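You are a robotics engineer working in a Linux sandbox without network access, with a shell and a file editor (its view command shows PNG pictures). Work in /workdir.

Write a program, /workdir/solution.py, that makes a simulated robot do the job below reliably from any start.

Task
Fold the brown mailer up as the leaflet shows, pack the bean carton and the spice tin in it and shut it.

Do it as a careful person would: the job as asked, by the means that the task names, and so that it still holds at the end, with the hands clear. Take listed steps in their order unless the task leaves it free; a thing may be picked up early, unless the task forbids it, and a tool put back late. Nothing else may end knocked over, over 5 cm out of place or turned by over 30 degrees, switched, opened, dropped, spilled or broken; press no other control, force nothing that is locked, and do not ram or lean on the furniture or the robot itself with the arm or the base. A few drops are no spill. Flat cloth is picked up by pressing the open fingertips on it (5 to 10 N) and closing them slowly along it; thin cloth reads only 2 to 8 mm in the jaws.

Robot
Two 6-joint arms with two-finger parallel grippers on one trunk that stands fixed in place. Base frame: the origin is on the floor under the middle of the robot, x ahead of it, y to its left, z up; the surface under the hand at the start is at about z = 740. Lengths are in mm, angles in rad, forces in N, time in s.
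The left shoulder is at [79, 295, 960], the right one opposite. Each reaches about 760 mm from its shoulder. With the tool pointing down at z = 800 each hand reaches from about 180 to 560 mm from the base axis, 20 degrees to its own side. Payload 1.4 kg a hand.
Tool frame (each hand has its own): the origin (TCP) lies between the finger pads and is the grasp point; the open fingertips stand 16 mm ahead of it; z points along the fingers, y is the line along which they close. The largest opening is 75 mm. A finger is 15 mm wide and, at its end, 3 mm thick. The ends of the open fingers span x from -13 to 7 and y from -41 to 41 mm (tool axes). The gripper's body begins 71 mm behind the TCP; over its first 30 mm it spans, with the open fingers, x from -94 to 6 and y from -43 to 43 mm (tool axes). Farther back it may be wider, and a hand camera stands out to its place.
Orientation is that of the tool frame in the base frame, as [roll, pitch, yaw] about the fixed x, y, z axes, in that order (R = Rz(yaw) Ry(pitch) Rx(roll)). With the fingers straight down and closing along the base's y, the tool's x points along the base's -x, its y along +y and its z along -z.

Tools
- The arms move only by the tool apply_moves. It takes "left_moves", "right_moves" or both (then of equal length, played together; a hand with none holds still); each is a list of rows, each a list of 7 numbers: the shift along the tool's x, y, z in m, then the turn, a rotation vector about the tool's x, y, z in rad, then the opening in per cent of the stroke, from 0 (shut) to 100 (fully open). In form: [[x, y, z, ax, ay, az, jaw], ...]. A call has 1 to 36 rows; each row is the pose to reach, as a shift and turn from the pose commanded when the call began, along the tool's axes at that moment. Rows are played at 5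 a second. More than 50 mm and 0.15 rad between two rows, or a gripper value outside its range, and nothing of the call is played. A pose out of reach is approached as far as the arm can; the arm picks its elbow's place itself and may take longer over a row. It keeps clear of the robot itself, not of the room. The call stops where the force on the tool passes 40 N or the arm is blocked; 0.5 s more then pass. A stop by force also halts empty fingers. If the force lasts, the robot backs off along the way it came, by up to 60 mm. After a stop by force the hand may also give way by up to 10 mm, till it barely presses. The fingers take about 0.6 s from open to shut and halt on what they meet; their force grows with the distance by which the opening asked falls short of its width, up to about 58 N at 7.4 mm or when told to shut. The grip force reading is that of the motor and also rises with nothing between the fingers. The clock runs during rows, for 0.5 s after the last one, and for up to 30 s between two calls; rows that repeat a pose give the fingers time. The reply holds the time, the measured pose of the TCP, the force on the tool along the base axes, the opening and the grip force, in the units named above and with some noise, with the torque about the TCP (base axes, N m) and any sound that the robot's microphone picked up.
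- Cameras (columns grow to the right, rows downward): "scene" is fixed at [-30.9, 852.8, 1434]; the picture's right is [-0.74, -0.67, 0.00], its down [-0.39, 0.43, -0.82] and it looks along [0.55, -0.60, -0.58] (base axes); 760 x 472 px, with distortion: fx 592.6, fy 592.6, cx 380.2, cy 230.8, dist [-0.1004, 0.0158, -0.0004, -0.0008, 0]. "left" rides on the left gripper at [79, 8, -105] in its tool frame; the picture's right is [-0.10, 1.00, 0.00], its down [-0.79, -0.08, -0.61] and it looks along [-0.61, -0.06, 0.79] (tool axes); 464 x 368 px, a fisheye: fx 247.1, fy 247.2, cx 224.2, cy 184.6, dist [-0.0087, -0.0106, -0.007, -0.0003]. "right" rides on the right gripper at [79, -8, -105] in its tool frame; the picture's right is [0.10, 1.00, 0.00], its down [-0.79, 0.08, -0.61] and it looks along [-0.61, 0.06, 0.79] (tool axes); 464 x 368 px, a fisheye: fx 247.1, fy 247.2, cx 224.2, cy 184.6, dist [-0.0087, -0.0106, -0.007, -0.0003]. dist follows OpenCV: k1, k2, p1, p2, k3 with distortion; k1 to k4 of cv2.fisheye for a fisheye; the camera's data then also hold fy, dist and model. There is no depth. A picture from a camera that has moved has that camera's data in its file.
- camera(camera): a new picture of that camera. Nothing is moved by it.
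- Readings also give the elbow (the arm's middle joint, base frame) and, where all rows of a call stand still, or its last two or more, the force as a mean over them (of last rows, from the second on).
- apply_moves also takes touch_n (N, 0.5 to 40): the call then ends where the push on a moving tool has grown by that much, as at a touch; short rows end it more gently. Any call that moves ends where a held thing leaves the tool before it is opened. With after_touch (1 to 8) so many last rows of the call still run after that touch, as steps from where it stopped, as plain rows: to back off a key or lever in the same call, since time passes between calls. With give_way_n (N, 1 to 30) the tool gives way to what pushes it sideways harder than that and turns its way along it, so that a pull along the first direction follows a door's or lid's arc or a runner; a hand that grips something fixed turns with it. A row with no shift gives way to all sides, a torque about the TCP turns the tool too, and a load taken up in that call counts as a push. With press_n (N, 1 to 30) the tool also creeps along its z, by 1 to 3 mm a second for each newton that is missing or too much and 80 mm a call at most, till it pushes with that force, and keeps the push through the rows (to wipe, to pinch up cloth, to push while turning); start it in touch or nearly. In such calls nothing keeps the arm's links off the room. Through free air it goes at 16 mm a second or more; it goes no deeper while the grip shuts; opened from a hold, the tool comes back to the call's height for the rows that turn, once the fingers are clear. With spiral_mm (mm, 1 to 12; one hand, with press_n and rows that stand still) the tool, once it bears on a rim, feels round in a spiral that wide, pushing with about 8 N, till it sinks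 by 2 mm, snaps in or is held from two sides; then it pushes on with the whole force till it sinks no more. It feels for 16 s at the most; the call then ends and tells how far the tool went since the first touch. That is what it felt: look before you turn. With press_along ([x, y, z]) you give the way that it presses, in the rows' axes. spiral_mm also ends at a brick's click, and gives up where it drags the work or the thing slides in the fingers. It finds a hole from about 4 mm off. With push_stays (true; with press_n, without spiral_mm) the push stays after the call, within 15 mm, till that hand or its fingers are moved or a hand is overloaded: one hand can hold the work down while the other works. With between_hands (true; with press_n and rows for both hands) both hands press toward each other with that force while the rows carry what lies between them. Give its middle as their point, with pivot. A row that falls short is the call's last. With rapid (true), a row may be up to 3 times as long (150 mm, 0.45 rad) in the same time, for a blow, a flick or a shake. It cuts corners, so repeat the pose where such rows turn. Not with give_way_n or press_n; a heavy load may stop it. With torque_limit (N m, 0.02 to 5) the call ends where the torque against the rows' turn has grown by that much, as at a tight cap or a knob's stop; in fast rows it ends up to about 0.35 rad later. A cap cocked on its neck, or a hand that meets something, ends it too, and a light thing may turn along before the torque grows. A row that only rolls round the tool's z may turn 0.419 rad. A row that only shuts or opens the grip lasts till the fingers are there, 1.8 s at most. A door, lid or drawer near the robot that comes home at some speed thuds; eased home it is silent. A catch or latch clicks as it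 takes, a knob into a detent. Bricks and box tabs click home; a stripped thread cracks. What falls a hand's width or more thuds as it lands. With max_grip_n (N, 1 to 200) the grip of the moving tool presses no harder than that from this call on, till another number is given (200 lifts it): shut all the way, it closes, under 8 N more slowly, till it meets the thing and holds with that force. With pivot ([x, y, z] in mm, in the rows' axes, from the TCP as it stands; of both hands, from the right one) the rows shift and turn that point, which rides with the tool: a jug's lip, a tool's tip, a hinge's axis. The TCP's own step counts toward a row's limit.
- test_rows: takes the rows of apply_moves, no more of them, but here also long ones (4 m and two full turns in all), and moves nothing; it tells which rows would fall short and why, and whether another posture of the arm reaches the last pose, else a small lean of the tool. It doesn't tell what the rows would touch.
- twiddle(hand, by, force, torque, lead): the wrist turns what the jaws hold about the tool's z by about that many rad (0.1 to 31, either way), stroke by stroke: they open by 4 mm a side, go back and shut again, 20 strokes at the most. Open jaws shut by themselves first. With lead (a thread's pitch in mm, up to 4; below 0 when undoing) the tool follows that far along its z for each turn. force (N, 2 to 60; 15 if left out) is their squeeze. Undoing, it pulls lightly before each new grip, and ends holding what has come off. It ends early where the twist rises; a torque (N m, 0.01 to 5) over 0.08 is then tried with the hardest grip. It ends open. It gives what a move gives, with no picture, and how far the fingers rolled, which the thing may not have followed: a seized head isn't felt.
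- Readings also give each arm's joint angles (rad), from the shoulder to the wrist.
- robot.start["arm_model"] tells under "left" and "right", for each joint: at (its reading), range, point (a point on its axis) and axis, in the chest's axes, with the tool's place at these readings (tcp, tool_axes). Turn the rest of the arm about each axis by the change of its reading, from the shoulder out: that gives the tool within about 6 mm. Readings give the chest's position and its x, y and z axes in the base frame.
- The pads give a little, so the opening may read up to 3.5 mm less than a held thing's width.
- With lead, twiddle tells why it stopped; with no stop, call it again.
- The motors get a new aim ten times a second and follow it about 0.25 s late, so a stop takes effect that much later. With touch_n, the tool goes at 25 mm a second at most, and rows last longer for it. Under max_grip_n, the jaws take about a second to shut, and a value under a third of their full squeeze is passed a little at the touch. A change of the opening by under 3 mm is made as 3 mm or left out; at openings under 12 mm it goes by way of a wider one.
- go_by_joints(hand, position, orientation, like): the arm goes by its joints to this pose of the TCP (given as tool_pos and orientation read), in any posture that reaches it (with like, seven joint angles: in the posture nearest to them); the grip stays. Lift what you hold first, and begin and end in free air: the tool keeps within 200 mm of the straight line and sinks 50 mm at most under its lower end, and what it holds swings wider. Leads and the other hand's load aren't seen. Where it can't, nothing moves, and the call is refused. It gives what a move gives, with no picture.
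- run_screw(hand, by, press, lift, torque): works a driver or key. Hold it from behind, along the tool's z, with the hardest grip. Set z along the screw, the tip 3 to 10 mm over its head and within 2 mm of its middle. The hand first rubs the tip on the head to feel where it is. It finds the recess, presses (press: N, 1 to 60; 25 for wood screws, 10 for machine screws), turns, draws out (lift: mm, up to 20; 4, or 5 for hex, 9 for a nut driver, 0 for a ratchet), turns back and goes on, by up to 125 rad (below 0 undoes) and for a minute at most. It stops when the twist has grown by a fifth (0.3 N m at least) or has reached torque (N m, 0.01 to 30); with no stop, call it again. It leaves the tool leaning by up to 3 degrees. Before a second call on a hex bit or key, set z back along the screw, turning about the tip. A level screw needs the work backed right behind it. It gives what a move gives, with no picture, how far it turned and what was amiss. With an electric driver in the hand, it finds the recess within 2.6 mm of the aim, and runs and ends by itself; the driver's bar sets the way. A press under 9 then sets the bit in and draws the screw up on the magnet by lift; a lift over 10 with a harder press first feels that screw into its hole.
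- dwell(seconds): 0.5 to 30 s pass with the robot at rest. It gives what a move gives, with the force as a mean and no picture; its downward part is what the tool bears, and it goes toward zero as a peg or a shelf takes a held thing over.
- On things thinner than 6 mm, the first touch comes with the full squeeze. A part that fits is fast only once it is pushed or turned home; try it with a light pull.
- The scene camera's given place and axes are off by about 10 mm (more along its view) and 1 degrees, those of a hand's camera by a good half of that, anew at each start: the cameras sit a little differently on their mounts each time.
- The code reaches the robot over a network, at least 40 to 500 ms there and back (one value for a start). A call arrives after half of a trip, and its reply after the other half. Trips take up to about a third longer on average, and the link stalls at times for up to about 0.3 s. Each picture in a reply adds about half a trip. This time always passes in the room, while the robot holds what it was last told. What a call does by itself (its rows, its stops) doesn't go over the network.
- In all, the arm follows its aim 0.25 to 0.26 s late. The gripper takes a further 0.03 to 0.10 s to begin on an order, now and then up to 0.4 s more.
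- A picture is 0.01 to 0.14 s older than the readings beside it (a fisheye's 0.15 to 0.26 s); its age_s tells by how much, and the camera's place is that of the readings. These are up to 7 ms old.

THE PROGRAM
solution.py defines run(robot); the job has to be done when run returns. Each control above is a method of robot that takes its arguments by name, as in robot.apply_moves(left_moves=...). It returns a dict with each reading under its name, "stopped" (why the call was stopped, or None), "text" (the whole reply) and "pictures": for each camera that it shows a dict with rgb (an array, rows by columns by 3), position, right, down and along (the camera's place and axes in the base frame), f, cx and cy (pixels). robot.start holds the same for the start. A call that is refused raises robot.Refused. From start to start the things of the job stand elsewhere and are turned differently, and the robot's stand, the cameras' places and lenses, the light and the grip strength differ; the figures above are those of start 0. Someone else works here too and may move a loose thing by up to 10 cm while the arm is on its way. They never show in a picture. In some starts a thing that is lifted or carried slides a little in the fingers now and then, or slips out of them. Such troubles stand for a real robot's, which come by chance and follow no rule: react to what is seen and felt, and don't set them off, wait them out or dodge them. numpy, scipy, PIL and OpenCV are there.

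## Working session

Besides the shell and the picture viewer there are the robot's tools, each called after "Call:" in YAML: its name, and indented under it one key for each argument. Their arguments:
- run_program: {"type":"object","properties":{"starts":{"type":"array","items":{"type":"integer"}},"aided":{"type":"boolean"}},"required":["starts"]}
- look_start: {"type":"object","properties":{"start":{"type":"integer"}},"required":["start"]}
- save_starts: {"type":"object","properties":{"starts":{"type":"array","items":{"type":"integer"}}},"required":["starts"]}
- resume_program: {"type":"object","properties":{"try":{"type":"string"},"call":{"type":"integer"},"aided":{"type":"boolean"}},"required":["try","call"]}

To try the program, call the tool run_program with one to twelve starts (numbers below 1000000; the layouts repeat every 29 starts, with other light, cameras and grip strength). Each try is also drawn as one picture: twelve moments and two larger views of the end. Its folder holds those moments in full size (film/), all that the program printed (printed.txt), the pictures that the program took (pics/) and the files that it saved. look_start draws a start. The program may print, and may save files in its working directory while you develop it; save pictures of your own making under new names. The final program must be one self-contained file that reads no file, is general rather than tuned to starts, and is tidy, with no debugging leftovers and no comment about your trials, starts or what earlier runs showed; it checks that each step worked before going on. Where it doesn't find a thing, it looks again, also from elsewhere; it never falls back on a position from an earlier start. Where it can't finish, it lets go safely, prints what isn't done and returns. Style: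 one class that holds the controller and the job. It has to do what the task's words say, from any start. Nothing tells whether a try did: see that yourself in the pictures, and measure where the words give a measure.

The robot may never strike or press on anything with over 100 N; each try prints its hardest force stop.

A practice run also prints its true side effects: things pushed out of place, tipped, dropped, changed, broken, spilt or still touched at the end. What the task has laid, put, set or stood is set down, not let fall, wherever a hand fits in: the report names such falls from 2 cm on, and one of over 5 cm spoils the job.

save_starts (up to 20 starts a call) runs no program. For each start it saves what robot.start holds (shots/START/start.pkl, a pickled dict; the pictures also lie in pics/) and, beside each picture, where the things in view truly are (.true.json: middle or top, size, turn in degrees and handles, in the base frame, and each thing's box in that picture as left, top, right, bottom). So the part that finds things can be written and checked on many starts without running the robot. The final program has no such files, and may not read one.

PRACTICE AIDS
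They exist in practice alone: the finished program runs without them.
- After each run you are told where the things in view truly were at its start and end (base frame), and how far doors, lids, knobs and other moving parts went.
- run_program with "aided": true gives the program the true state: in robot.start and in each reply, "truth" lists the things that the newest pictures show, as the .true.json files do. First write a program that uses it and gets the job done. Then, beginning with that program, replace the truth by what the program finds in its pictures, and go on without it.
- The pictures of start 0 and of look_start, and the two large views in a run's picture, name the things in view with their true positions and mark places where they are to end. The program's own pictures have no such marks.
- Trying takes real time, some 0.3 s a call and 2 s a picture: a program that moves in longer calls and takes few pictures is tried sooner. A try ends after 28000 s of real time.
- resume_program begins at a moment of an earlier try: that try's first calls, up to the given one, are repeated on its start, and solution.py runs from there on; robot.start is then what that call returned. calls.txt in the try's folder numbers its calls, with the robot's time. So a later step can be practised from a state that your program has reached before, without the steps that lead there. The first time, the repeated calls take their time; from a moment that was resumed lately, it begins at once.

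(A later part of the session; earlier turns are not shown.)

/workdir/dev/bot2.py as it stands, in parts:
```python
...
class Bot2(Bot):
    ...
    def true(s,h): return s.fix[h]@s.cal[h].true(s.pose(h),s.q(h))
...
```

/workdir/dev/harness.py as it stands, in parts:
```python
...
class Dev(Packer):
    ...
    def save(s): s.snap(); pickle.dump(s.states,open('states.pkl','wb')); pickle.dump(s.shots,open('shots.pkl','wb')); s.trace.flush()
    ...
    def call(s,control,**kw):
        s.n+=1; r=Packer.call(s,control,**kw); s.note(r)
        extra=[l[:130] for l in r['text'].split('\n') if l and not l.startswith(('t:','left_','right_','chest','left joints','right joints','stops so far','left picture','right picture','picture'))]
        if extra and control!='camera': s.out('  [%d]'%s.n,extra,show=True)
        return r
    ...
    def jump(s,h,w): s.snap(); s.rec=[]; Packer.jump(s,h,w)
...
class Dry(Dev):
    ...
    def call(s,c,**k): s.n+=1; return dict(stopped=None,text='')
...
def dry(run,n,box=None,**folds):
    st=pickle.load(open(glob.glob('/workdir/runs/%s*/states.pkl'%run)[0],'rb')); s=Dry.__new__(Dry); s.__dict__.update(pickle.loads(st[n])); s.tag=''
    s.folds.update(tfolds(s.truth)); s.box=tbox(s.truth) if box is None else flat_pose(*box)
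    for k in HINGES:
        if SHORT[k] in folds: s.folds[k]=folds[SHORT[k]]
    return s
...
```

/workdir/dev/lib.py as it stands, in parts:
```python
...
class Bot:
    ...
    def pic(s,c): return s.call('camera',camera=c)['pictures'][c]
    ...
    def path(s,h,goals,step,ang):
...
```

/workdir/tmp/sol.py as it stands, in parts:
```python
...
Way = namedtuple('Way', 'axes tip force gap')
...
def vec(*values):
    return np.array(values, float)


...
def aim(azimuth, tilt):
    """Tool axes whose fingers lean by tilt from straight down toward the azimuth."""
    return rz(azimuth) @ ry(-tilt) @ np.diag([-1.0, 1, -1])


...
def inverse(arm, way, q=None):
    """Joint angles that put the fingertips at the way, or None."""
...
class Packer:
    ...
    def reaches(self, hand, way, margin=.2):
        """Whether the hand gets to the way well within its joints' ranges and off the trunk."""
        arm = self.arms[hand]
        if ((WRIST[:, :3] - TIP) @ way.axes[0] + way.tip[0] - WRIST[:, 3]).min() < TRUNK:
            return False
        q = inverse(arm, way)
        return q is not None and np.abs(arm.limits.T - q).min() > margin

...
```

```bash
cd /workdir; cat dev/lib.py; cat dev/coll.py dev/mont.py; cat tmp/job.py; ls shots/0 shots/0/pics; ls runs | tail -30
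```

```text
import numpy as np, pickle, time, cv2
from scipy.spatial.transform import Rotation as Rot
np.set_printoptions(precision=2,suppress=True,linewidth=160)
A=lambda *a: np.array(a,float)
def unit(v): v=np.asarray(v,float); return v/np.linalg.norm(v)
def rv(v): return cv2.Rodrigues(np.asarray(v,float))[0]
def logr(R): return Rot.from_matrix(R).as_rotvec()
def rpy2R(o): return Rot.from_euler('xyz',o).as_matrix()
def R2rpy(R): return Rot.from_matrix(R).as_euler('xyz')
def Rz(d): return rv([0,0,np.radians(d)])
def Rx(d): return rv([np.radians(d),0,0])
def Ry(d): return rv([0,np.radians(d),0])
DOWN=np.diag([-1.,1,-1])
def T(R=None,p=None):
    M=np.eye(4)
    if R is not None: M[:3,:3]=R
    if p is not None: M[:3,3]=p
    return M
inv=np.linalg.inv
def tool(z,x):
    z=unit(z); x=np.asarray(x,float); x=unit(x-z*(x@z)); return np.c_[x,np.cross(z,x),z]
J=[0,1,3,4,5,6]
class Kin:
    def __init__(s,m,chest=(0,0,960)):
        s.at=np.array(m['at'])[J]; s.rng=np.array(m['range'])[J]
        s.pt=np.array(m['point'])[J]+chest; s.ax=np.array([unit(m['axis'][j]) for j in J])
        U,_,V=np.linalg.svd(np.array(m['tool_axes']).T)
        s.T0=T(U@V,np.array(m['tcp'])+chest)
    def fk(s,q,jac=False,links=False):
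        M=np.eye(4); ax=[];pt=[];L=[]
        for i in range(6):
            ax.append(M[:3,:3]@s.ax[i]); pt.append(M[:3,:3]@s.pt[i]+M[:3,3])
            R=rv(s.ax[i]*(q[i]-s.at[i])); M=M@T(R,s.pt[i]-R@s.pt[i])
        M=M@s.T0
        if links: return M,np.array(pt),np.array(ax)
        if not jac: return M
        ax=np.array(ax);pt=np.array(pt)
        return M,np.r_[np.cross(ax,M[:3,3]-pt).T,ax.T]
    def ik(s,G,q=None,n=60):
        if q is None:
            q=A(0,.7,1.4,1.,1.57,0)
            d=G[:2,3]-s.pt[0,:2]; q[0]=np.arctan2(d[1],d[0])*s.ax[0,2]
        q=q.copy(); W=A(1,1,1,200,200,200)
        for i in range(n):
            M,Jm=s.fk(q,True); e=np.r_[G[:3,3]-M[:3,3],logr(G[:3,:3]@M[:3,:3].T)]*W
            if np.linalg.norm(e)<.05: break
            Jm=Jm*W[:,None]
            dq=np.linalg.solve(Jm.T@Jm+25*np.eye(6),Jm.T@e); dq*=min(1,.4/np.abs(dq).max())
            q=np.clip(q+dq,s.rng[:,0],s.rng[:,1])
        return q,np.linalg.norm(e)
def project(pic,Pc):
    Pc=np.asarray(Pc,float); d=pic['dist']
    if pic['model']=='fisheye':
        r=np.hypot(Pc[...,0],Pc[...,1])+1e-9; th=np.arctan2(r,Pc[...,2]); t2=th*th
        k=th*(1+t2*(d[0]+t2*(d[1]+t2*(d[2]+t2*d[3]))))/r
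        return np.stack([pic['f']*k*Pc[...,0]+pic['cx'],pic['fy']*k*Pc[...,1]+pic['cy']],-1)
    x=Pc[...,0]/Pc[...,2];y=Pc[...,1]/Pc[...,2];r2=x*x+y*y;k=1+r2*(d[0]+r2*(d[1]+r2*d[4]))
    return np.stack([pic['f']*(x*k+2*d[2]*x*y+d[3]*(r2+2*x*x))+pic['cx'],pic['fy']*(y*k+d[2]*(r2+2*y*y)+2*d[3]*x*y)+pic['cy']],-1)
def rays(pic,uv):
    uv=np.asarray(uv,float); x=(uv[...,0]-pic['cx'])/pic['f'];y=(uv[...,1]-pic['cy'])/pic['fy'];d=pic['dist']
    if pic['model']=='fisheye':
        td=np.hypot(x,y)+1e-9; th=td.copy()
        for _ in range(8): t2=th*th; th=td/(1+t2*(d[0]+t2*(d[1]+t2*(d[2]+t2*d[3]))))
        return np.stack([np.sin(th)*x/td,np.sin(th)*y/td,np.cos(th)],-1)
    a,b=x.copy(),y.copy()
    for _ in range(8):
        r2=a*a+b*b;k=1+r2*(d[0]+r2*(d[1]+r2*d[4]))
        a,b=(x-2*d[2]*a*b-d[3]*(r2+2*a*a))/k,(y-d[2]*(r2+2*b*b)-2*d[3]*a*b)/k
    v=np.stack([a,b,np.ones_like(a)],-1); return v/np.linalg.norm(v,axis=-1,keepdims=True)
def camT(pic):
    U,_,V=np.linalg.svd(np.c_[pic['right'],pic['down'],pic['along']]); return T(U@V,pic['position'])
def xf(M,P): return np.asarray(P,float)@M[:3,:3].T+M[:3,3]
class Bot:
    def __init__(s,robot):
        s.r=robot; s.last=robot.start; s.log=[]; s.truth={}; s.n=0
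        if 'arm_model' in robot.start: am=robot.start['arm_model']
        else: am=pickle.load(open('/workdir/shots/0/start.pkl','rb'))['arm_model']
        s.kin={h:Kin(am[h]) for h in ('left','right')}
        s.cmd={h:s.pose(h) for h in s.kin}; s.jaw={h:min(100,s.last[h+'_finger_gap']/.75) for h in s.kin}
        s.note(robot.start,'start',{})
    def note(s,r,name,kw):
        for t in r.get('truth',[]) or []: s.truth[t['name'].replace('brown mailer ','')]=t
        if 't' in r: s.last=r
        s.log.append((name,kw,r,{h:s.cmd[h].copy() for h in s.cmd}))
    def call(s,name,**kw):
        r=getattr(s.r,name)(**kw); s.n+=1; s.note(r,name,kw); return r
    def save(s,n='log.pkl'): pickle.dump(s.log,open(n,'wb'))
    def pose(s,h): return T(rpy2R(s.last[h+'_orientation']),s.last[h+'_tool_pos'])
    def q(s,h): return np.array(s.last[h+'_joint angles'])[J]
    def force(s,h): return np.array(s.last.get(h+'_mean force',s.last[h+'_wrist_force']))
    def pic(s,c): return s.call('camera',camera=c)['pictures'][c]
    def dwell(s,t=.5): return s.call('dwell',seconds=t)
    def joint(s,h,G):
        r=s.call('go_by_joints',hand=h,position=list(G[:3,3]),orientation=list(R2rpy(G[:3,:3]))); s.cmd[h]=G.copy(); s.log[-1][3][h]=G.copy(); return r
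    def path(s,h,goals,step,ang):
        out=[];cur=s.cmd[h];j=s.jaw[h]
        for g in goals:
            if isinstance(g,tuple): G,j2=g
            else: G,j2=g,j
            if G is None: G=cur
            w=logr(cur[:3,:3].T@G[:3,:3]); d=G[:3,3]-cur[:3,3]
            n=max(1,int(np.ceil(max(np.linalg.norm(d)/step,np.linalg.norm(w)/ang)-1e-6)))
            for i in range(1,n+1): out.append((T(cur[:3,:3]@rv(w*i/n),cur[:3,3]+d*i/n),j+(j2-j)*i/n))
            cur=G;j=j2
        return out
    def move(s,left=None,right=None,step=30,ang=.14,hold=0,**kw):
        P={h:s.path(h,g if isinstance(g,list) else [g],step,ang) for h,g in (('left',left),('right',right)) if g is not None}
        n=max(len(p) for p in P.values())+hold
        for h in P: P[h]+=[P[h][-1]]*(n-len(P[h]))
        for k in range(0,n,36):
            a={}
            for h in P:
                C=inv(s.cmd[h]); a[h+'_moves']=[[*((C@G)[:3,3]/1000),*logr((C@G)[:3,:3]),float(np.clip(j,0,100))] for G,j in P[h][k:k+36]]
                a[h+'_moves']=[[float(x) for x in r] for r in a[h+'_moves']]
            r=s.call('apply_moves',**a,**kw)
            for h in P:
                seg=P[h][k:k+36]
                if r['stopped']:
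                    pts=[s.cmd[h]]+[G for G,_ in seg]; m=s.pose(h); best=None
                    for a0,b0 in zip(pts,pts[1:]):
                        d=b0[:3,3]-a0[:3,3]; t=np.clip((m[:3,3]-a0[:3,3])@d/max(d@d,1e-9),0,1); p=a0[:3,3]+t*d; e=np.linalg.norm(p-m[:3,3])
                        if best is None or e<best[0]: best=(e,T(a0[:3,:3]@rv(t*logr(a0[:3,:3].T@b0[:3,:3])),p))
                    s.cmd[h]=best[1]
                else: s.cmd[h]=seg[-1][0]
                s.jaw[h]=seg[-1][1]
            s.log[-1]=s.log[-1][:3]+({h:s.cmd[h].copy() for h in s.cmd},)
            extra=[l for l in r['text'].split('\n') if not l.startswith(('t:','left_','right_','chest','left joints','right joints','stops so far'))]
            if extra: print('  [%d]'%s.n,[e[:110] for e in extra])
            if 'out of reach' in r['text']: s.save(); raise RuntimeError(r['text'][r['text'].find('out of reach')-12:][:400])
            if r['stopped']:
                if 'touch_n' not in kw: s.save(); raise RuntimeError(r['stopped'])
                break
        return r
    def by(s,h,d): return T(s.cmd[h][:3,:3],s.cmd[h][:3,3]+d)
    def show(s,tag='',hands=('left','right')):
        o='[%d] %s'%(s.n,tag)
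        for h in hands: o+=' %s p%s e%s F%s'%(h[0],np.round(s.pose(h)[:3,3],1),np.round(s.pose(h)[:3,3]-s.cmd[h][:3,3],1),np.round(s.force(h),1))
        print(o)
    def angles(s):
        m=s.truth.get('brown mailer',{})
        print('   ',m.get('centre'),m.get('yaw'),m.get('tilt'),{''.join(w[0] for w in n.split()):t['now'] for n,t in s.truth.items() if 'now' in t and abs(t['now'])>0.5})
def aim(az,tilt,roll=0):
    """fingers point to azimuth az, tilted from straight down; roll 0: camera side below/behind"""
    return Rz(az)@Ry(-tilt)@DOWN@Rz(roll)
TIP=A(5,0,16)
def at(R,p,pt=TIP): return T(R,np.asarray(p,float)-R@pt)
def boxT(b):
    m=b.truth['brown mailer']; return T(Rz(m['yaw']),[*m['centre'][:2],740])
def tip(b,h,pt=TIP): return xf(b.pose(h),pt)
import glob
def resume(robot,run,call):
    L=pickle.load(open(glob.glob('/workdir/runs/%s*/log.pkl'%run)[0],'rb'))[:call+1]
    assert len(L)==call+1
    b=Bot.__new__(Bot); b.r=robot; b.truth={}; b.n=call; b.log=[]
    b.kin={h:Kin(L[0][2]['arm_model'][h]) for h in ('left','right')}; b.jaw={'left':100,'right':100}
    for n,kw,r,c in L:
        b.cmd=c; b.note(r,n,kw)
        for h in b.jaw:
            if h+'_moves' in kw: b.jaw[h]=kw[h+'_moves'][-1][6]
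    b.cmd={h:c[h].copy() for h in c}
    return b
from lib import *
SP=np.load('/workdir/dev/spheres.npy'); FI=SP[:,0].astype(int)
_am=pickle.load(open('/workdir/shots/12/start.pkl','rb'))['arm_model']; K={h:Kin(_am[h]) for h in ('left','right')}
def frames(h,q):
    M,pt,ax=K[h].fk(q,links=True); sg=1 if h=='left' else -1
    F=[]
    for a,b_,y in ((1,2,ax[1]),(2,3,ax[2]),(3,4,ax[3])):
        x=unit(pt[b_]-pt[a]); y=unit(y-x*(x@y)); F.append(T(np.c_[x,y,np.cross(x,y)],pt[a]))
    z=M[:3,2]; x=unit(ax[4]-z*(z@ax[4])); F.append(T(np.c_[x,np.cross(z,x),z],pt[5]))
    F.append(M@np.diag([1,sg,1,1.])); return np.array(F)
def centres(h,q):
    F=frames(h,q)[FI]; return np.einsum('sij,sj->si',F[:,:3,:3],SP[:,1:4])+F[:,:3,3]
def gapq(ql,qr):
    a,b=centres('left',ql),centres('right',qr)
    return (np.linalg.norm(a[:,None]-b[None],axis=-1)-SP[:,4,None]-SP[None,:,4]).min()
def gap(L,R,M=np.eye(4)):
    ql,e1=K['left'].ik(M@L); qr,e2=K['right'].ik(M@R)
    if e1>.2: return -1000
    if e2>.2: return -2000
    return round(gapq(ql,qr))
import sys,cv2,glob,numpy as np
# mont.py run pattern scale cols [from] [to]
run,pat,sc,cols=sys.argv[1],sys.argv[2],float(sys.argv[3]),int(sys.argv[4])
d=glob.glob('/workdir/runs/%s*'%run)[0]
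fs=sorted(f for p in pat.split(',') for f in glob.glob(d+'/'+p))
a=int(sys.argv[5]) if len(sys.argv)>5 else 0; z=int(sys.argv[6]) if len(sys.argv)>6 else None
fs=fs[a:z]; ims=[]
for f in fs:
    i=cv2.imread(f); i=cv2.resize(i,None,fx=sc,fy=sc,interpolation=cv2.INTER_CUBIC if sc>1 else cv2.INTER_AREA)
    if ('left' in f or 'right' in f) and '/pics/' in f: i=i[::-1,::-1].copy()
    cv2.putText(i,f.split('/')[-1][:-4],(5,18),0,.6,(0,0,255),2); ims.append(i)
H=max(i.shape[0] for i in ims);W=max(i.shape[1] for i in ims)
ims=[cv2.copyMakeBorder(i,0,H-i.shape[0],0,W-i.shape[1],0) for i in ims]
while len(ims)%cols: ims.append(ims[0]*0)
cv2.imwrite('/workdir/tmp/m.png',np.vstack([np.hstack(ims[i:i+cols]) for i in range(0,len(ims),cols)]))
def job(s):
    s.peek(); s.assign('left',-1); s.work(s.way(rx(98)@in_plane(60),(230,20,190))); s.assign('right'); s.work(s.way(rx(98)@in_plane(50),(200,0,250)))
    s.spread_wings(89); s.pic('scene'); s.status('spread',show=True); s.peek()
    s.away('left'); s.assign('right'); s.jump(s.worker,s.way(rx(95)@in_plane(45),(100,30,240))); s.pic('scene'); s.peek()
    s.shut_lid(); s.away('right'); s.pic('scene'); s.call('dwell',seconds=10); s.status('done',show=True)
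shots/0:
pics
start.pkl

shots/0/pics:
000_left.json
000_left.png
000_left.true.json
000_right.json
000_right.png
000_right.true.json
000_scene.json
000_scene.png
000_scene.true.json
074_start12
075_start12
076_start12
077_start12
078_start12
079_start12
080_start12
081_start12
082_start12
083_start12
084_start12
085_start12
086_start12
087_start12
088_start12
089_start12
090_start12
091_start12
092_start12
093_start12
094_start12
095_start12
096_start12
097_start12
098_start12
099_start12
100_start12
101_start12
102_start12
103_start12
```

View /workdir/start0/pics/000_scene.png

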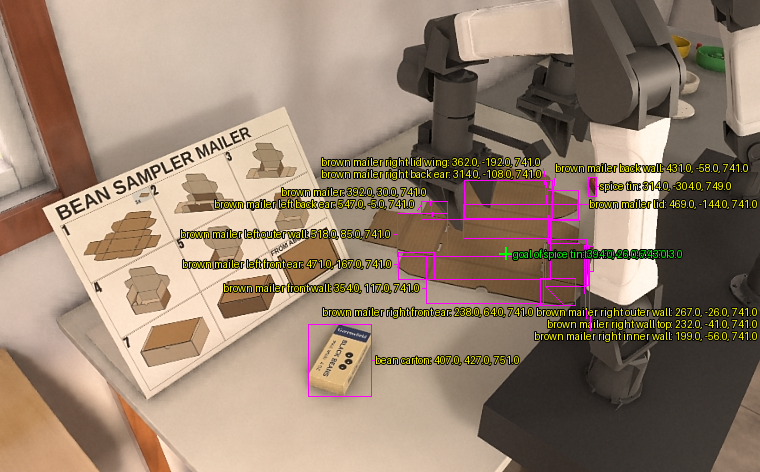

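```bash
cd /workdir; cat tmp/lay.py tmp/top.py; cat dev/box.py; python3 - <<'E'
import pickle,json
d=pickle.load(open('shots/0/start.pkl','rb')); print(d.keys()); print({k:v for k,v in d['pictures']['left'].items() if k!='rgb'})
print(open('shots/0/pics/000_scene.true.json').read()[:1500])
E
ls shots
```

```text
import sys,json; sys.path.insert(0,'/workdir/dev')
from vis import *
ims=[]
for s in range(29):
    st=pickle.load(open('shots/%d/start.pkl'%s,'rb')); pic=st['pictures']['scene']; sc=.21
    Y,X=np.meshgrid(np.arange(700,-750,-1/sc),np.arange(950,-50,-1/sc)); Pc=xf(inv(camT(pic)),np.stack([X,Y,0*X+740],-1))
    uv=project(pic,Pc).astype('f4'); uv[(Pc[...,2]<50)|(np.hypot(Pc[...,0],Pc[...,1])>Pc[...,2]*.9)]=-9
    im=cv2.remap(pic['rgb'][...,::-1].copy(),uv[...,0],uv[...,1],cv2.INTER_LINEAR)
    px=lambda p:(int((700-p[1])*sc),int((950-p[0])*sc))
    tr={}
    for f in glob.glob('shots/%d/pics/*.true.json'%s):
        d=json.load(open(f))
        for t in (d if isinstance(d,list) else d.get('things')): tr[t['name']]=t
    for n,t in tr.items():
        if 'size' in t and 'centre' in t:
            M=T(Rz(t['yaw']),t['centre']); a,b=t['size'][0]/2,t['size'][1]/2
            P=[(a,b,0),(a,-b,0),(-a,-b,0),(-a,b,0)]
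            if n=='brown mailer':
                H=[(*p,0) for p in HALF if p]; P=H+[(-x,y,z) for x,y,z in H[::-1]]
            cv2.polylines(im,[np.array([px(p) for p in xf(M,P)])],1,(0,255,0))
    for y in (300,-300): cv2.circle(im,px((60,y)),4,(0,0,255),-1)
    for x in (200,400,600): cv2.line(im,px((x,700)),px((x,660)),(0,255,255))
    cv2.putText(im,str(s),(3,14),0,.5,(0,255,255),1); ims.append(im)
ims.append(ims[0]*0)
cv2.imwrite('tmp/m.png',np.vstack([np.hstack(ims[i:i+5]) for i in range(0,30,5)]))
import sys; sys.path.insert(0,'/workdir/dev')
from lib import *
out=[]
for s in range(29):
    st=pickle.load(open(f'shots/{s}/start.pkl','rb'))
    k=4.
    X,Y=np.meshgrid(np.arange(1000,0,-k),np.arange(700,-700,-k),indexing='ij')
    P=np.stack([X,Y,0*X+741],-1)
    im=None
    for c in ['scene','left','right']:
        pic=st['pictures'][c]; Pc=xf(inv(camT(pic)),P); uv=project(pic,Pc).astype('f4')
        i=cv2.remap(pic['rgb'][...,::-1].copy(),uv[...,0],uv[...,1],cv2.INTER_LINEAR)
        if im is None: im=i
        else:
            m=(im.max(-1)<75)&(i.max(-1)>im.max(-1)); im[m]=i[m]
    for x in range(0,1000,100): cv2.line(im,(0,int((1000-x)/k)),(8,int((1000-x)/k)),(0,255,0),1)
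    cv2.drawMarker(im,(int(700/k),int((1000-350)/k)),(0,0,255),0,8)
    for y in(300,-300): cv2.circle(im,(int((700-y)/k),int((1000-60)/k)),int(520/k),(255,128,0),1)
    cv2.putText(im,str(s),(15,20),0,.7,(0,0,255),2); out.append(im)
out.append(out[0]*0)
cv2.imwrite('tmp/a.png',np.vstack([np.hstack(out[i:i+5]) for i in range(0,30,5)]))
from coll import *
def mirror(P): return [(-x,y) for x,y in P[::-1]]
def both(P): return P+mirror(P)
# name: parent, point on hinge, axis, outline
PAN={'base':(None,None,None,both([(103.3,-61.6),(103.3,61.6)])),
 'front':('base',(0,-61.6),(-1,0),both([(10,-129),(100,-129),(100,-61.6)])),
 'back':('base',(0,61.7),(1,0),both([(100,61.7),(100,129.6)])),
 'lid':('back',(0,129.6),(1,0),both([(92,129.6),(92,249.3)])),
 'tuck':('lid',(0,249.3),(1,0),both([(86,249.3),(86,292),(81,304),(69,310.5)]))}
SIDE={'fear':('front',100,[(100,-128),(131,-125),(155.5,-112),(155.5,-67),(100,-66)]),
 'bear':('back',100,[(100,66),(155.5,67),(155.5,112),(131,125),(100,128)]),
 'wing':('lid',92,[(92,133),(110,140.5),(122,150),(133,162),(143,175),(149,185),(149,222),(92,243)]),
 'outer':('base',103.3,[(103.3,-62),(171.3,-62),(171.3,62),(103.3,62)]),
 'top':('outer',171.3,[(171.3,-58.5),(178,-58.5),(178,58.5),(171.3,58.5)]),
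 'inner':('top',178,[(178,-58.5),(242,-55.7),(242,-45),(245,-42),(245,-23),(242,-20),(242,20),(245,23),(245,42),(242,45),(242,55.7),(178,58.5)])}
for n,(p,x,P) in SIDE.items():
    for s,sg in (('R',1),('L',-1)): PAN[n+s]=(p+s if p in SIDE else p,(sg*x,0),(0,-sg),P if sg>0 else mirror(P))
def panels(ang):
    F={}
    for n,(p,h,a,P) in PAN.items():
        if p is None: F[n]=T(None,[0,0,1.5]); continue
        R=rv(A(*a,0)*np.radians(ang.get(n,0))); h=A(*h,0); F[n]=F[p]@T(R,h-R@h)
    return F
def pdist(P,poly):
    poly=np.array(poly,float); a=poly; b=np.roll(poly,-1,0); d=b-a; v=P[:,None,:2]-a
    t=np.clip((v*d).sum(-1)/(d*d).sum(-1),0,1); e=np.linalg.norm(v-t[...,None]*d,axis=-1).min(1)
    cr=((a[:,1]>P[:,None,1])!=(b[:,1]>P[:,None,1]))&(P[:,None,0]<a[:,0]+d[:,0]*(P[:,None,1]-a[:,1])/np.where(d[:,1]==0,1e-9,d[:,1]))
    return np.hypot(np.where(cr.sum(1)%2==1,0,e),P[:,2])-1.5
def handpts(jaw):
    g=jaw*.375; out={}; zs=np.arange(16,-57,-3.)
    xi=np.interp(-zs,[-16,-12,0,20,40,55],[3,-3.5,-15,-29,-46,-94]); th=np.interp(-zs,[-16,-11,0,10,20,40,56],[2.8,3.8,5.8,7.3,11,19.3,25])
    P=[(x,s*(g+t),z) for z,x0,t0 in zip(zs,xi,th) for x in np.linspace(x0,6.5,int((6.5-x0)/4)+2) for s in (1,-1) for t in (0,t0)]
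    P=np.array(P); out['tip']=(P[P[:,2]>4],0); out['fing']=(P[P[:,2]<=4],0)
    out['body']=(np.array([(x,y,z) for x in np.linspace(-94,6,15) for y in np.linspace(-43,43,13) for z in np.linspace(-71,-101,5) if x in(-94,6) or abs(y)==43 or z in(-71,-101)]),0)
    out['cam']=(np.array([(x,0,-120) for x in range(0,91,6)]),17); out['mot']=(np.array([(-44,0,z) for z in range(-110,-180,-10)]),30)
    return out
def check(h,G,jaw,ang,M,lim=12,q0=None):
    q,e=K[h].ik(M@G,q0)
    if e>.2: return 'UNREACH %.0f q%s'%(e,np.degrees(q).round(0))
    parts={k:(xf(G,P),r) for k,(P,r) in handpts(jaw).items()}; C=centres(h,q)
    parts['wrist']=(xf(inv(M),C[6:13]),SP[6:13,4]-3); o=[]
    for n,F in panels(ang).items():
        for k,(P,r) in parts.items():
            d=(pdist(xf(inv(F),P),PAN[n][3])-r).min()
            if d<(lim if k not in('tip','fing') else 5) : o.append('%s-%s %.0f'%(k,n,d))
    for k in ('body','cam','wrist'):
        P,r=parts[k]
        if (P[:,2]-r).min()<lim: o.append('%s-table %.0f'%(k,(P[:,2]-r).min()))
        W=xf(M,P); d=(np.hypot(np.maximum(W[:,0]-135,0),np.maximum(np.maximum(885-W[:,2],W[:,2]-925),0))-r).min()
        if d<25: o.append('%s-shelf %.0f'%(k,d))
    xm=(C[7:,0]-SP[7:,4]).min()
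    if xm<172: o.append('near-robot %.0f'%xm)
    m=np.degrees(np.minimum(q-K[h].rng[:,0],K[h].rng[:,1]-q))
    if m.min()<10: o.append('J%d lim %.0f'%(m.argmin()+1,m.min()))
    return ' | '.join(o)
from scipy.spatial import cKDTree
_gap=gap
def gap(L,R,M=np.eye(4),jl=0,jr=0):
    g=_gap(L,R,M)
    if g<-500: return g
    a,b=handpts(jl),handpts(jr)
    for P,r in a.values():
        t=cKDTree(xf(L,P))
        for Q,r2 in b.values(): g=min(g,t.query(xf(R,Q))[0].min()-r-r2-5)
    return round(g)
dict_keys(['stopped', 'text', 't', 'left_tool_pos', 'left_orientation', 'left_wrist_force', 'left_torque', 'left_finger_gap', 'left_grip_force', 'left_joint angles', 'left_elbow', 'right_tool_pos', 'right_orientation', 'right_wrist_force', 'right_torque', 'right_finger_gap', 'right_grip_force', 'right_joint angles', 'right_elbow', 'chest position', 'chest axes', 'pictures', 'arm_model'])
{'position': array([ 251.3,  227.4, 1057. ]), 'right': array([0.1076, 0.9942, 0.0066]), 'down': array([ 0.7802, -0.0886,  0.6191]), 'along': array([ 0.6161, -0.0616, -0.7853]), 'f': 247.1, 'cx': 224.2, 'cy': 184.6, 'fy': 247.2, 'dist': array([-0.0087, -0.0106, -0.007 , -0.0003]), 'model': 'fisheye', 'age_s': 0.251}
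{"time_s": 0.0, "things": [{"name": "brown mailer", "centre": [392.0, 30.0, 741.0], "size": [206.0, 123.0, 3.0], "yaw": -156.0, "tilt": 0, "foot_top_z": [740.0, 743.0], "box": [433, 219, 550, 279]}, {"name": "bean carton", "centre": [407.0, 427.0, 751.0], "size": [110.0, 55.0, 23.0], "yaw": 111.0, "tilt": 0, "foot_top_z": [740.0, 763.0], "box": [308, 324, 371, 396]}, {"name": "brown mailer inside", "top": [394.0, 26.0, 743.0], "size": [162.0, 96.0], "yaw": -156.0}, {"name": "spice tin", "centre": [314.0, -304.0, 749.0], "size": [76.0, 50.0, 18.0], "yaw": -46.0, "tilt": 0, "foot_top_z": [740.0, 758.0], "box": [588, 177, 596, 196]}, {"name": "brown mailer right back ear", "centre": [314.0, -108.0, 741.0], "handles": [[292.0, -113.0, 741.0]], "moves": "turns", "axis": [-0.41, 0.91, 0.0], "pivot": [340.0, -99.0, 741.0], "now": 0.0, "shut_open": [90.0, 0.0], "box": [548, 220, 579, 243]}, {"name": "brown mailer right outer wall", "centre": [267.0, -26.0, 741.0], "moves": "turns", "axis": [-0.41, 0.91, 0.0], "pivot": [298.0, -12.0, 741.0], "now": 0.0, "shut_open": [90.0, 0.0], "box": [545, 239, 586, 286]}, {"name": "brown mailer right wall top", "centre": [232.0, -41.0, 741.0], "moves": "turns", "axis": [-0.41, 0.91, 0.0], "pivot": [236.0, -40.0, 741.0], "now": 0.0, "shut_open": [90.0, 0.0], "box": [584, 245, 589, 285]}, {"name": "brown mailer front wall", "centre": [354.0, 117.0, 741.0], "moves": "turns", "axis": [0.91, 0.41, 0.0], "pivot": [367.0, 86.0, 741.0], "now": 0.0, "shut_o
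0
1
10
11
12
13
14
15
16
17
18
19
2
20
21
22
23
24
25
26
27
28
3
4
5
6
7
8
9
```

```bash
cd /workdir; python3 tmp/lay.py; python3 - <<'E'
import json,glob
for s in range(29):
    tr={}
    for f in glob.glob('/workdir/shots/%d/pics/*.true.json'%s):
        for t in json.load(open(f))['things']: tr[t['name']]=t
    o='%2d'%s
    for n in ('brown mailer','bean carton','spice tin'):
        t=tr.get(n); o+='  | '+('%4d %4d %4d'%(*t['centre'][:2],t['yaw']) if t else '     ?        ')
    print(o,[n for n in tr if 'mailer' not in n and n not in('bean carton','spice tin')])
E
```

```text
 0  |  392   30 -156  |  407  427  111  |  314 -304  -46 []
 1  |  500 -110    6  |  385  253  -91  |  363 -505 -159 []
 2  |  457 -102 -133  |  328  281  -33  |  373 -355   41 []
 3  |  452   -4  -64  |  418  373  166  |  515 -398  -27 []
 4  |  310  -58 -135  |  241  250  -81  |  321 -505   67 []
 5  |  339 -140 -113  |  251  302  144  |  360 -519 -138 ['leaflet']
 6  |  379   -6 -115  |  376  330  113  |  373 -347 -134 []
 7  |  434 -118   38  |  415  255  -23  |  481 -424   86 []
 8  |  312  -36 -122  |  300  313  116  |  247 -379  -42 []
 9  |  408  -14 -131  |  278  271 -124  |  318 -381 -120 []
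10  |  448  -29  -91  |  463  359   25  |  606 -336  -38 []
11  |  444  -24 -114  |  392  382 -158  |  427 -406   76 []
12  |  376  -12  -94  |  499  350  -21  |  559 -252 -167 []
13  |  454  -59  146  |  461  280   44  |  470 -418  -92 []
14  |  397   64  -98  |  527  349  158  |  325 -392 -168 []
15  |  433 -171  -79  |  387  136   78  |  257 -449  115 []
16  |  414    1  154  |  580  313 -134  |  401 -489   80 []
17  |  471 -203 -112  |  567  212 -148  |  514 -451   66 []
18  |  374   34  -62  |  528  326    5  |  381 -238   91 []
19  |  393 -105 -118  |  343  267   53  |  424 -406  105 []
20  |  465  -16  -25  |  475  370  -39  |  486 -364 -173 []
21  |  308 -117  -77  |  401  372  126  |  344 -510  125 ['leaflet']
22  |  417   -1 -166  |  450  395 -178  |  286 -352   18 []
23  |  366  -16 -141  |  372  425  151  |  383 -421  -23 ['sprouter lid']
24  |  532  112  139  |  433  423  -39  |  399 -410 -153 []
25  |  356   80 -140  |  345  402   31  |  414 -348  -31 ['leaflet']
26  |  472  -80  155  |  317  304  119  |  491 -475  124 []
27  |  463 -164  -89  |  398  180 -100  |  522 -487  -94 []
28  |  435  -87 -105  |  489  320  -53  |  554 -488  128 []
```

View /workdir/tmp/m.png

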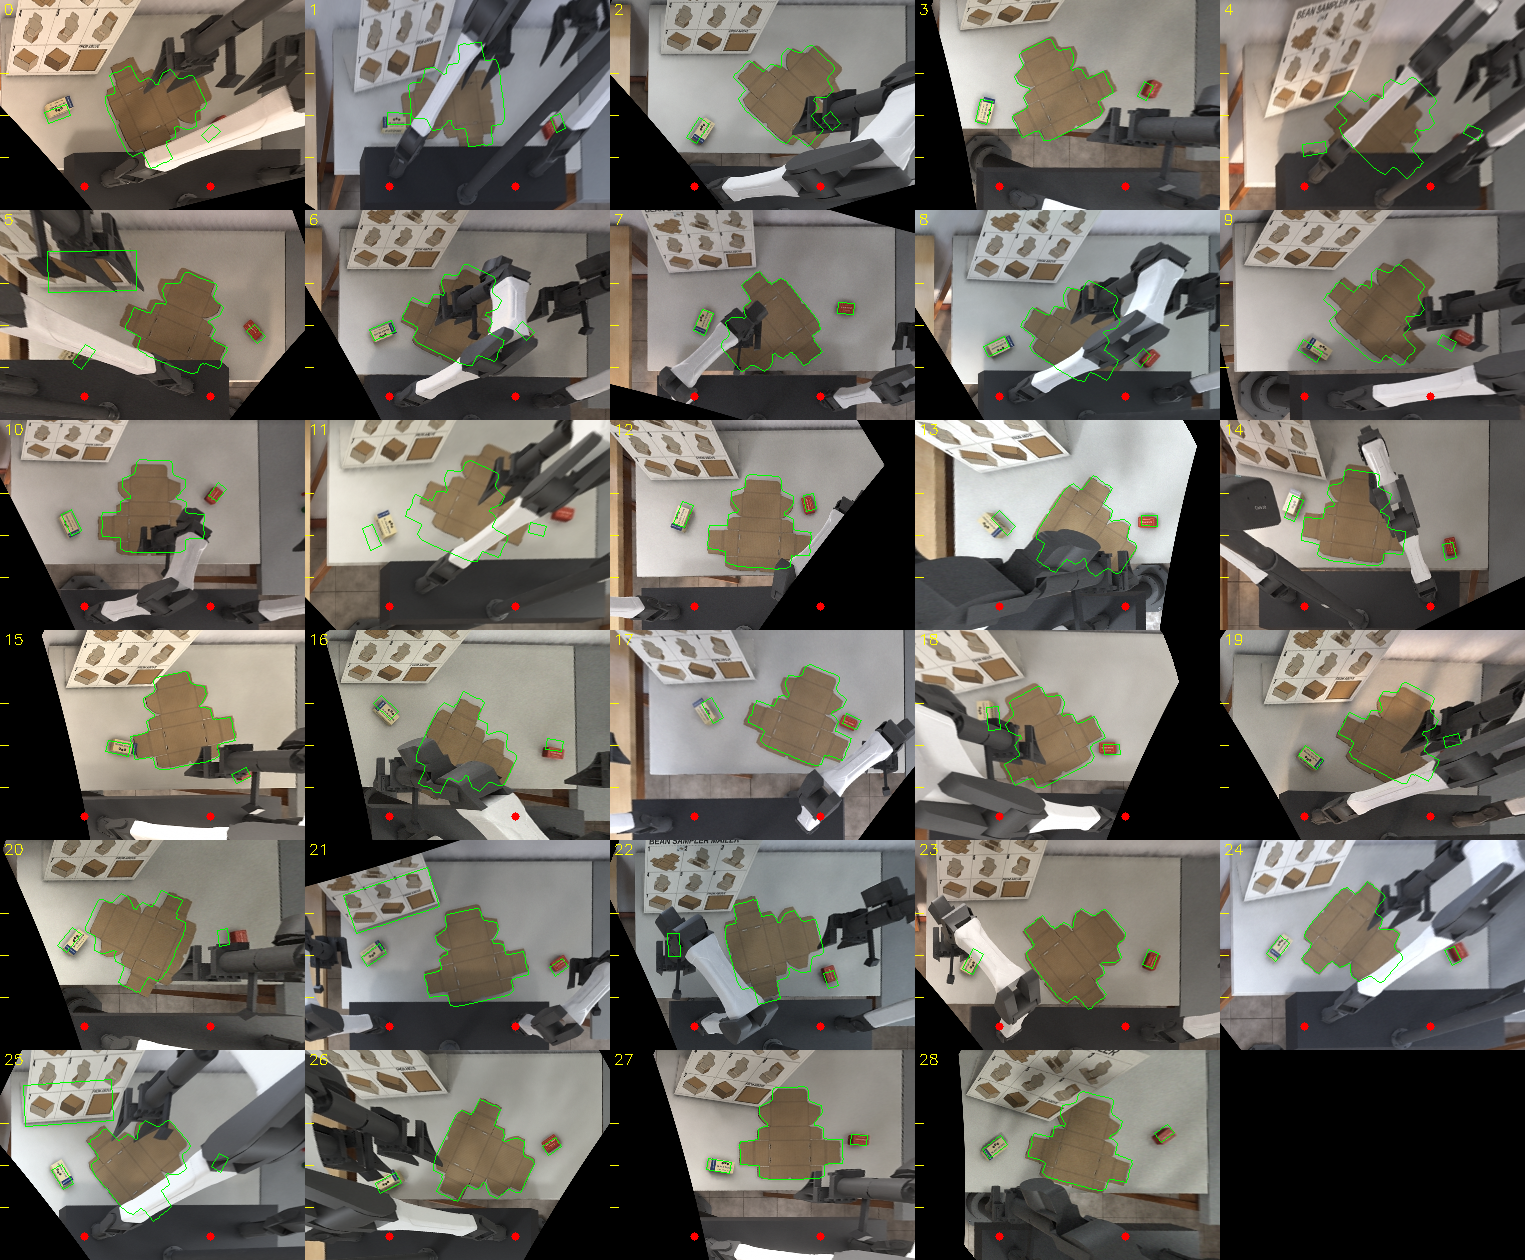

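```bash
cd /workdir; python3 - <<'E'
import cv2,numpy as np
ims=[cv2.imread('shots/%d/pics/000_%s.png'%(s,h))[::-1,::-1] for s in (1,5,13,22,23,24) for h in ('left','right')]
cv2.imwrite('tmp/m.png',np.vstack([np.hstack(ims[i:i+4]) for i in range(0,12,4)]))
E
python3 - <<'E'
import json,glob
for s in (5,21,25,23):
    tr={}
    for f in glob.glob('/workdir/shots/%d/pics/*.true.json'%s):
        for t in json.load(open(f))['things']: tr[t['name']]=t
    print([t for n,t in tr.items() if n in('leaflet','sprouter lid')])
import pickle
for s in range(29):
    d=pickle.load(open('/workdir/shots/%d/start.pkl'%s,'rb')); print(s,d['left_tool_pos'],d['right_tool_pos'],d['pictures']['scene']['position'].round(),round(d['pictures']['left']['f']),d['chest position']) if s%3==0 else 0
E
```

```text
[{'name': 'leaflet', 'centre': [658.0, 260.0, 873.0], 'size': [420.0, 193.0, 265.0], 'yaw': -89.0, 'tilt': 0, 'foot_top_z': [740.0, 1005.0], 'box': [58, 212, 287, 372]}]
[{'name': 'leaflet', 'centre': [660.0, 287.0, 873.0], 'size': [420.0, 193.0, 265.0], 'yaw': -72.0, 'tilt': 0, 'foot_top_z': [740.0, 1005.0], 'box': [83, 187, 280, 369]}]
[{'name': 'leaflet', 'centre': [698.0, 374.0, 873.0], 'size': [420.0, 193.0, 265.0], 'yaw': -86.0, 'tilt': 0, 'foot_top_z': [740.0, 1005.0], 'box': [184, 186, 438, 371]}]
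[{'name': 'sprouter lid', 'centre': [415.0, -917.0, 759.0], 'size': [146.0, 146.0, 38.0], 'yaw': -90.0, 'tilt': 0, 'foot_top_z': [740.0, 778.0]}]
0 [331.3, 219.3, 952.8] [324.3, -81.9, 952.9] [ -31.  853. 1434.] 247 [-0.0, -0.1, 960.0]
3 [309.7, 131.1, 1005.5] [299.6, -147.2, 974.8] [ 380.  761. 1514.] 247 [-0.2, 0.1, 959.9]
6 [357.6, 171.9, 952.9] [374.5, -192.2, 952.9] [  51.  850. 1852.] 247 [0.0, -0.1, 960.1]
9 [324.9, 85.3, 952.6] [333.1, -212.9, 997.0] [ 174. 1164. 1697.] 247 [0.1, 0.0, 959.9]
12 [256.1, 468.0, 1021.8] [265.1, -458.9, 952.3] [  68. -464. 1691.] 247 [-0.1, 0.0, 959.8]
15 [273.5, 26.2, 952.9] [291.6, -267.0, 952.5] [ 305.  697. 1499.] 247 [-0.1, -0.1, 960.2]
18 [243.2, 478.8, 1019.6] [260.1, -82.4, 987.7] [ 140. -544. 1526.] 247 [-0.0, 0.0, 959.8]
21 [297.0, 399.4, 981.1] [208.2, -514.1, 1002.7] [ 154. -136. 1904.] 247 [0.0, -0.0, 959.9]
24 [339.9, 201.1, 973.9] [280.4, -430.9, 986.3] [-411. 1261. 1844.] 247 [-0.2, 0.2, 960.0]
27 [274.4, 15.8, 952.7] [197.4, -518.2, 1012.4] [ 322.  682. 1473.] 247 [0.0, -0.1, 960.1]
```

View /workdir/tmp/m.png

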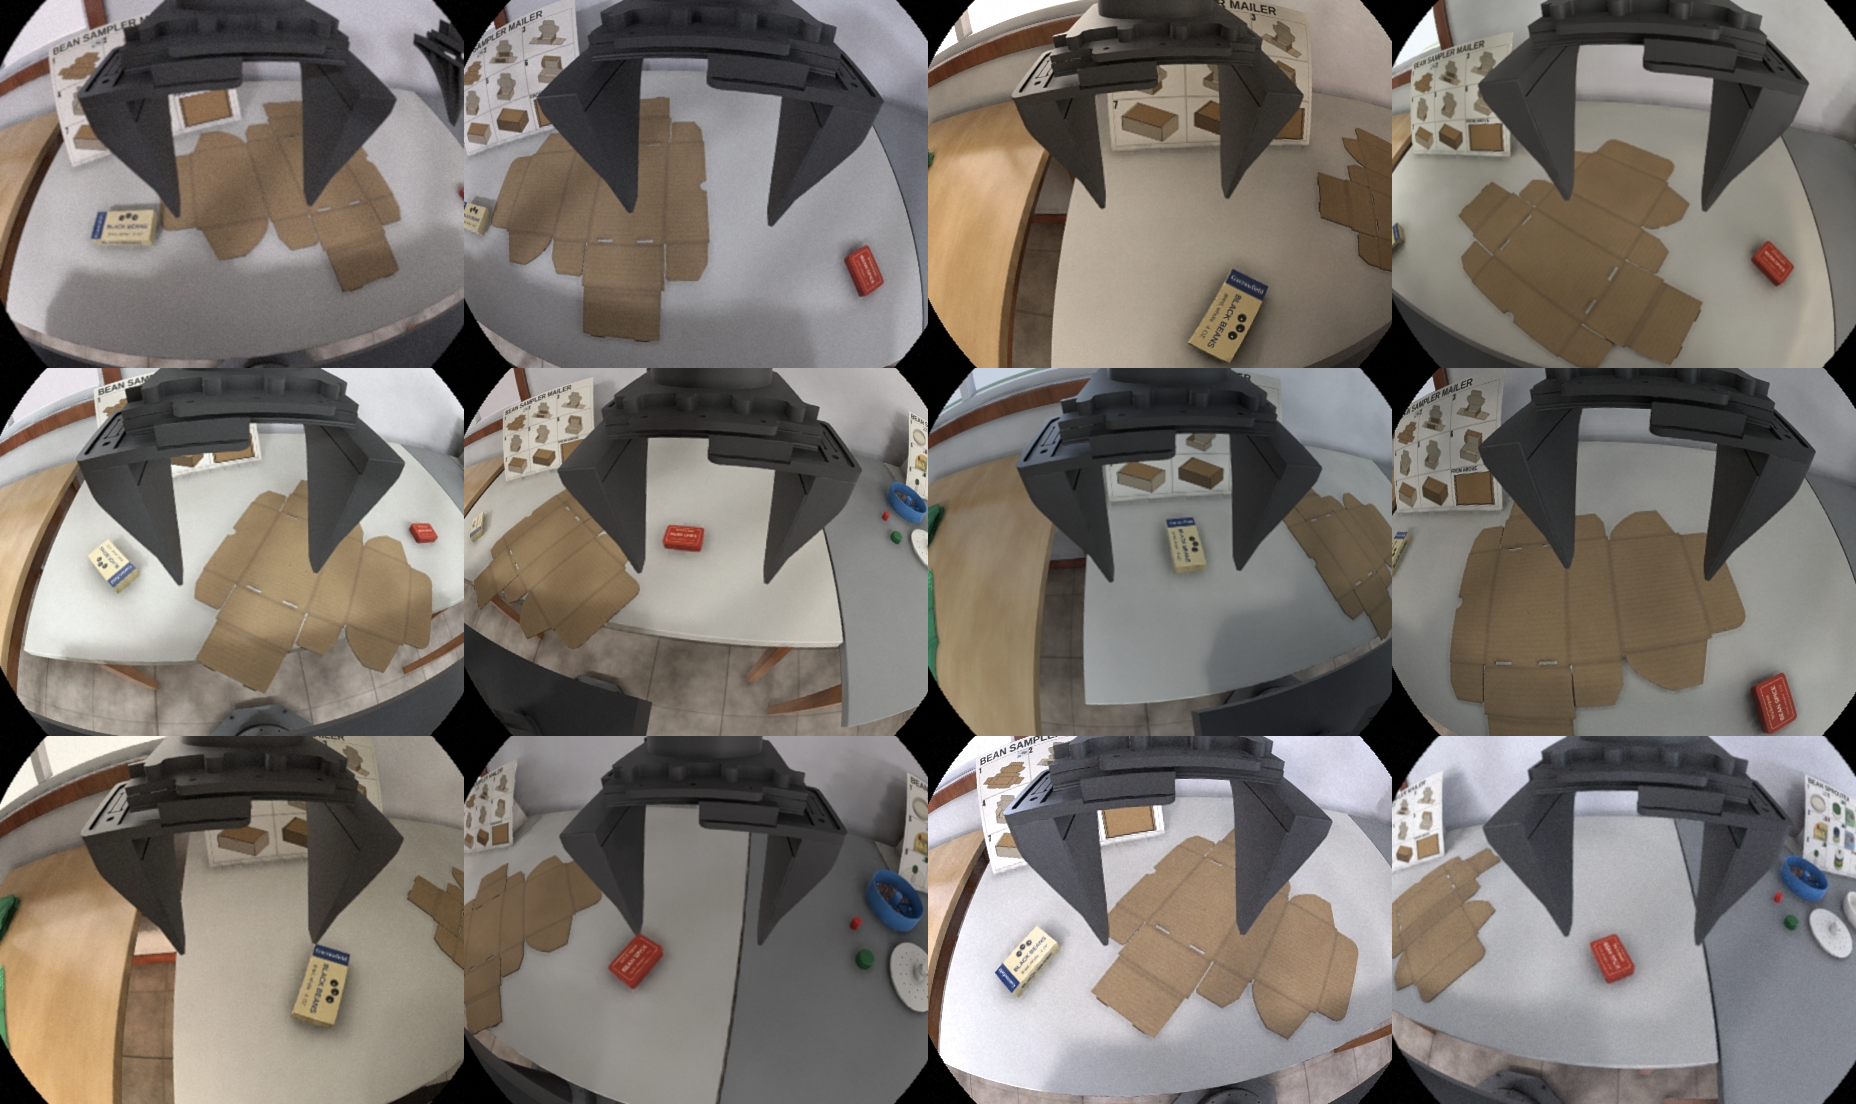

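Call:
save_starts:
  starts: [34,42,50,63,1000]

```text
shots/34: start.pkl, pics/000_scene.true.json, pics/000_right.true.json, pics/000_left.true.json
shots/42: start.pkl, pics/000_scene.true.json, pics/000_right.true.json, pics/000_left.true.json
shots/50: start.pkl, pics/000_scene.true.json, pics/000_right.true.json, pics/000_left.true.json
shots/63: start.pkl, pics/000_scene.true.json, pics/000_right.true.json, pics/000_left.true.json
shots/1000: start.pkl, pics/000_scene.true.json, pics/000_right.true.json, pics/000_left.true.json
```

```bash
cd /workdir; python3 - <<'E'
import json,glob,pickle
for s in (5,34,63,13,42,21,50,14,1000):
    tr={}
    for f in glob.glob('/workdir/shots/%d/pics/*.true.json'%s):
        for t in json.load(open(f))['things']: tr[t['name']]=t
    o='%4d'%s
    for n in ('brown mailer','bean carton','spice tin','leaflet'):
        t=tr.get(n); o+='  | '+('%4d %4d %4d'%(*t['centre'][:2],t['yaw']) if t else '     ?        ')
    d=pickle.load(open('/workdir/shots/%d/start.pkl'%s,'rb'))
    print(o,d['left_tool_pos'],d['right_tool_pos'],d['pictures']['scene']['position'].round(),d['pictures']['left']['f'])
E
grep -n "leaflet" runs/094*/*.txt | head -3; ls runs/094*
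```

```text
   5  |  339 -140 -113  |  251  302  144  |  360 -519 -138  |  658  260  -89 [304.0, 377.4, 951.5] [283.7, -275.1, 1021.6] [-130. -790. 1422.] 247.1
  34  |  339 -140 -113  |  251  302  144  |  360 -519 -138  |  658  260  -89 [304.6, 377.5, 951.7] [227.4, -610.0, 953.8] [  47. -185. 1883.] 247.1
  63  |  339 -140 -113  |  251  302  144  |  360 -519 -138  |  658  260  -89 [304.0, 377.4, 951.7] [323.3, -330.7, 952.6] [ -80. -227. 2180.] 247.1
  13  |  454  -59  146  |  461  280   44  |  470 -418  -92  |      ?         [269.9, 54.2, 998.2] [237.4, -490.7, 1002.8] [ 314. -828. 1425.] 247.1
  42  |  454  -59  146  |  461  280   44  |  470 -418  -92  |      ?         [266.2, 59.1, 1006.7] [292.4, -161.9, 1001.0] [  126. -1093.  2183.] 247.1
  21  |  308 -117  -77  |  401  372  126  |  344 -510  125  |  660  287  -72 [297.0, 399.4, 981.1] [208.2, -514.1, 1002.7] [ 154. -136. 1904.] 247.1
  50  |  308 -117  -77  |  401  372  126  |  344 -510  125  |  660  287  -72 [379.2, 440.2, 949.1] [208.2, -514.1, 984.4] [ 201. -705. 1693.] 247.1
  14  |  397   64  -98  |  527  349  158  |  325 -392 -168  |      ?         [311.6, 545.1, 952.8] [360.0, -161.8, 953.3] [-323. -419. 1984.] 247.1
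1000  |  397   64  -98  |  527  349  158  |  325 -392 -168  |      ?         [311.9, 544.9, 952.8] [308.9, -125.7, 952.8] [ 269.  676. 1727.] 247.1
calls.txt
film
film.png
printed.txt
shots.pkl
sol.py
solution.py
states.pkl
trace.txt
```

```bash
mkdir -p /workdir/tmp && cd /workdir/tmp && cat > v1.py <<'E'
import sys; sys.path.insert(0,'/workdir/dev')
from harness import *
import coll
s=dry('075',39)
a=s.arms['left']; print(np.degrees(a.limits).T, a.mount.round(2))
for az,tl in ((0,0),(0,-15),(0,25),(-90,0),(90,0),(-45,-10),(45,10),(-30,20)):
  print('az,tl',az,tl)
  for z in (950,1000,1050,1100):
    o=[]
    for x in (250,300,350,400,450):
        w=Way(aim(az,tl),vec(x,220,z),0,0); q=inverse(a,w)
        o.append('%4.0f%s'%(np.degrees(np.abs(a.limits.T-q).min()),' ' if s.reaches('left',w,0) else 't') if q is not None else '   - ')
    print('  ',z,*o)
E
python3 v1.py
```

```text
[[-148.  -88.    2.  -88.    2. -118.]
 [ 173.  118.  175.   88.  178.  118.]] [[  -0.   -1.   -1.   84.]
 [   1.   -0.   -0.   12.]
 [   0.   -1.    1. -105.]
 [   0.    0.    0.    1.]]
az,tl 0 0
   950   16t   15    13     9     - 
   1000    4t    4     1     -     - 
   1050    -     -     -     -     - 
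   1100    -     -     -     -     - 
az,tl 0 -15
   950    5     2     -     -     - 
   1000    -     -     -     -     - 
   1050    -     -     -     -     - 
   1100    -     -     -     -     - 
az,tl 0 25
   950   32t   37t   40    41    39 
   1000   21t   26t   29    29    28 
   1050   11t   15t   17    17    15 
   1100    -     3t    5     4     - 
az,tl -90 0
   950   15    16    15    12     7 
   1000    4     4     3     0     - 
   1050    -     -     -     -     - 
   1100    -     -     -     -     - 
az,tl 90 0
   950   13    15    16    14     9 
   1000    2     4     4     2     - 
   1050    -     -     -     -     - 
   1100    -     -     -     -     - 
az,tl -45 -10
   950    9     7     4     -     - 
   1000    -     -     -     -     - 
   1050    -     -     -     -     - 
   1100    -     -     -     -     - 
az,tl 45 10
   950   17t   19    19    17    13 
   1000    6t    8     8     6     - 
   1050    -     -     -     -     - 
   1100    -     -     -     -     - 
az,tl -30 20
   950   30t   33t   35    34    31 
   1000   19t   22t   23    22    19 
   1050    9t   11t   12    10     5 
   1100    -     -     -     -     - 
```

```bash
cd /workdir && cat > solution.py <<'E'
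import sys; sys.path.insert(0,'/workdir/dev')
from harness import *
VIEWS=((310,330,960,0,0),(400,330,1010,0,20),(420,110,1000,-10,20),(330,100,930,-20,-5),(400,60,844,-90,0),(300,20,834,0,10),(420,100,854,20,-15),(350,30,864,-70,-5),(300,250,900,60,0))
def job(s):
    s.clear=False
    s.jump('right',Way(aim(0,0),vec(310,-330,960),np.zeros(3),None))
    for h,sg in (('left',1),('right',-1)):
        for x,y,z,az,tl in VIEWS:
            s.jump(h,Way(aim(sg*az,tl),vec(x,sg*y,z),np.zeros(3),None)); s.call('dwell',seconds=.5); s.pic(h)
        s.jump(h,Way(aim(0,0),vec(310,sg*380,960),np.zeros(3),None))
def run(robot):
    s=Dev(robot)
    try: job(s)
    finally: s.save()
E
```

```text
(no output)
```

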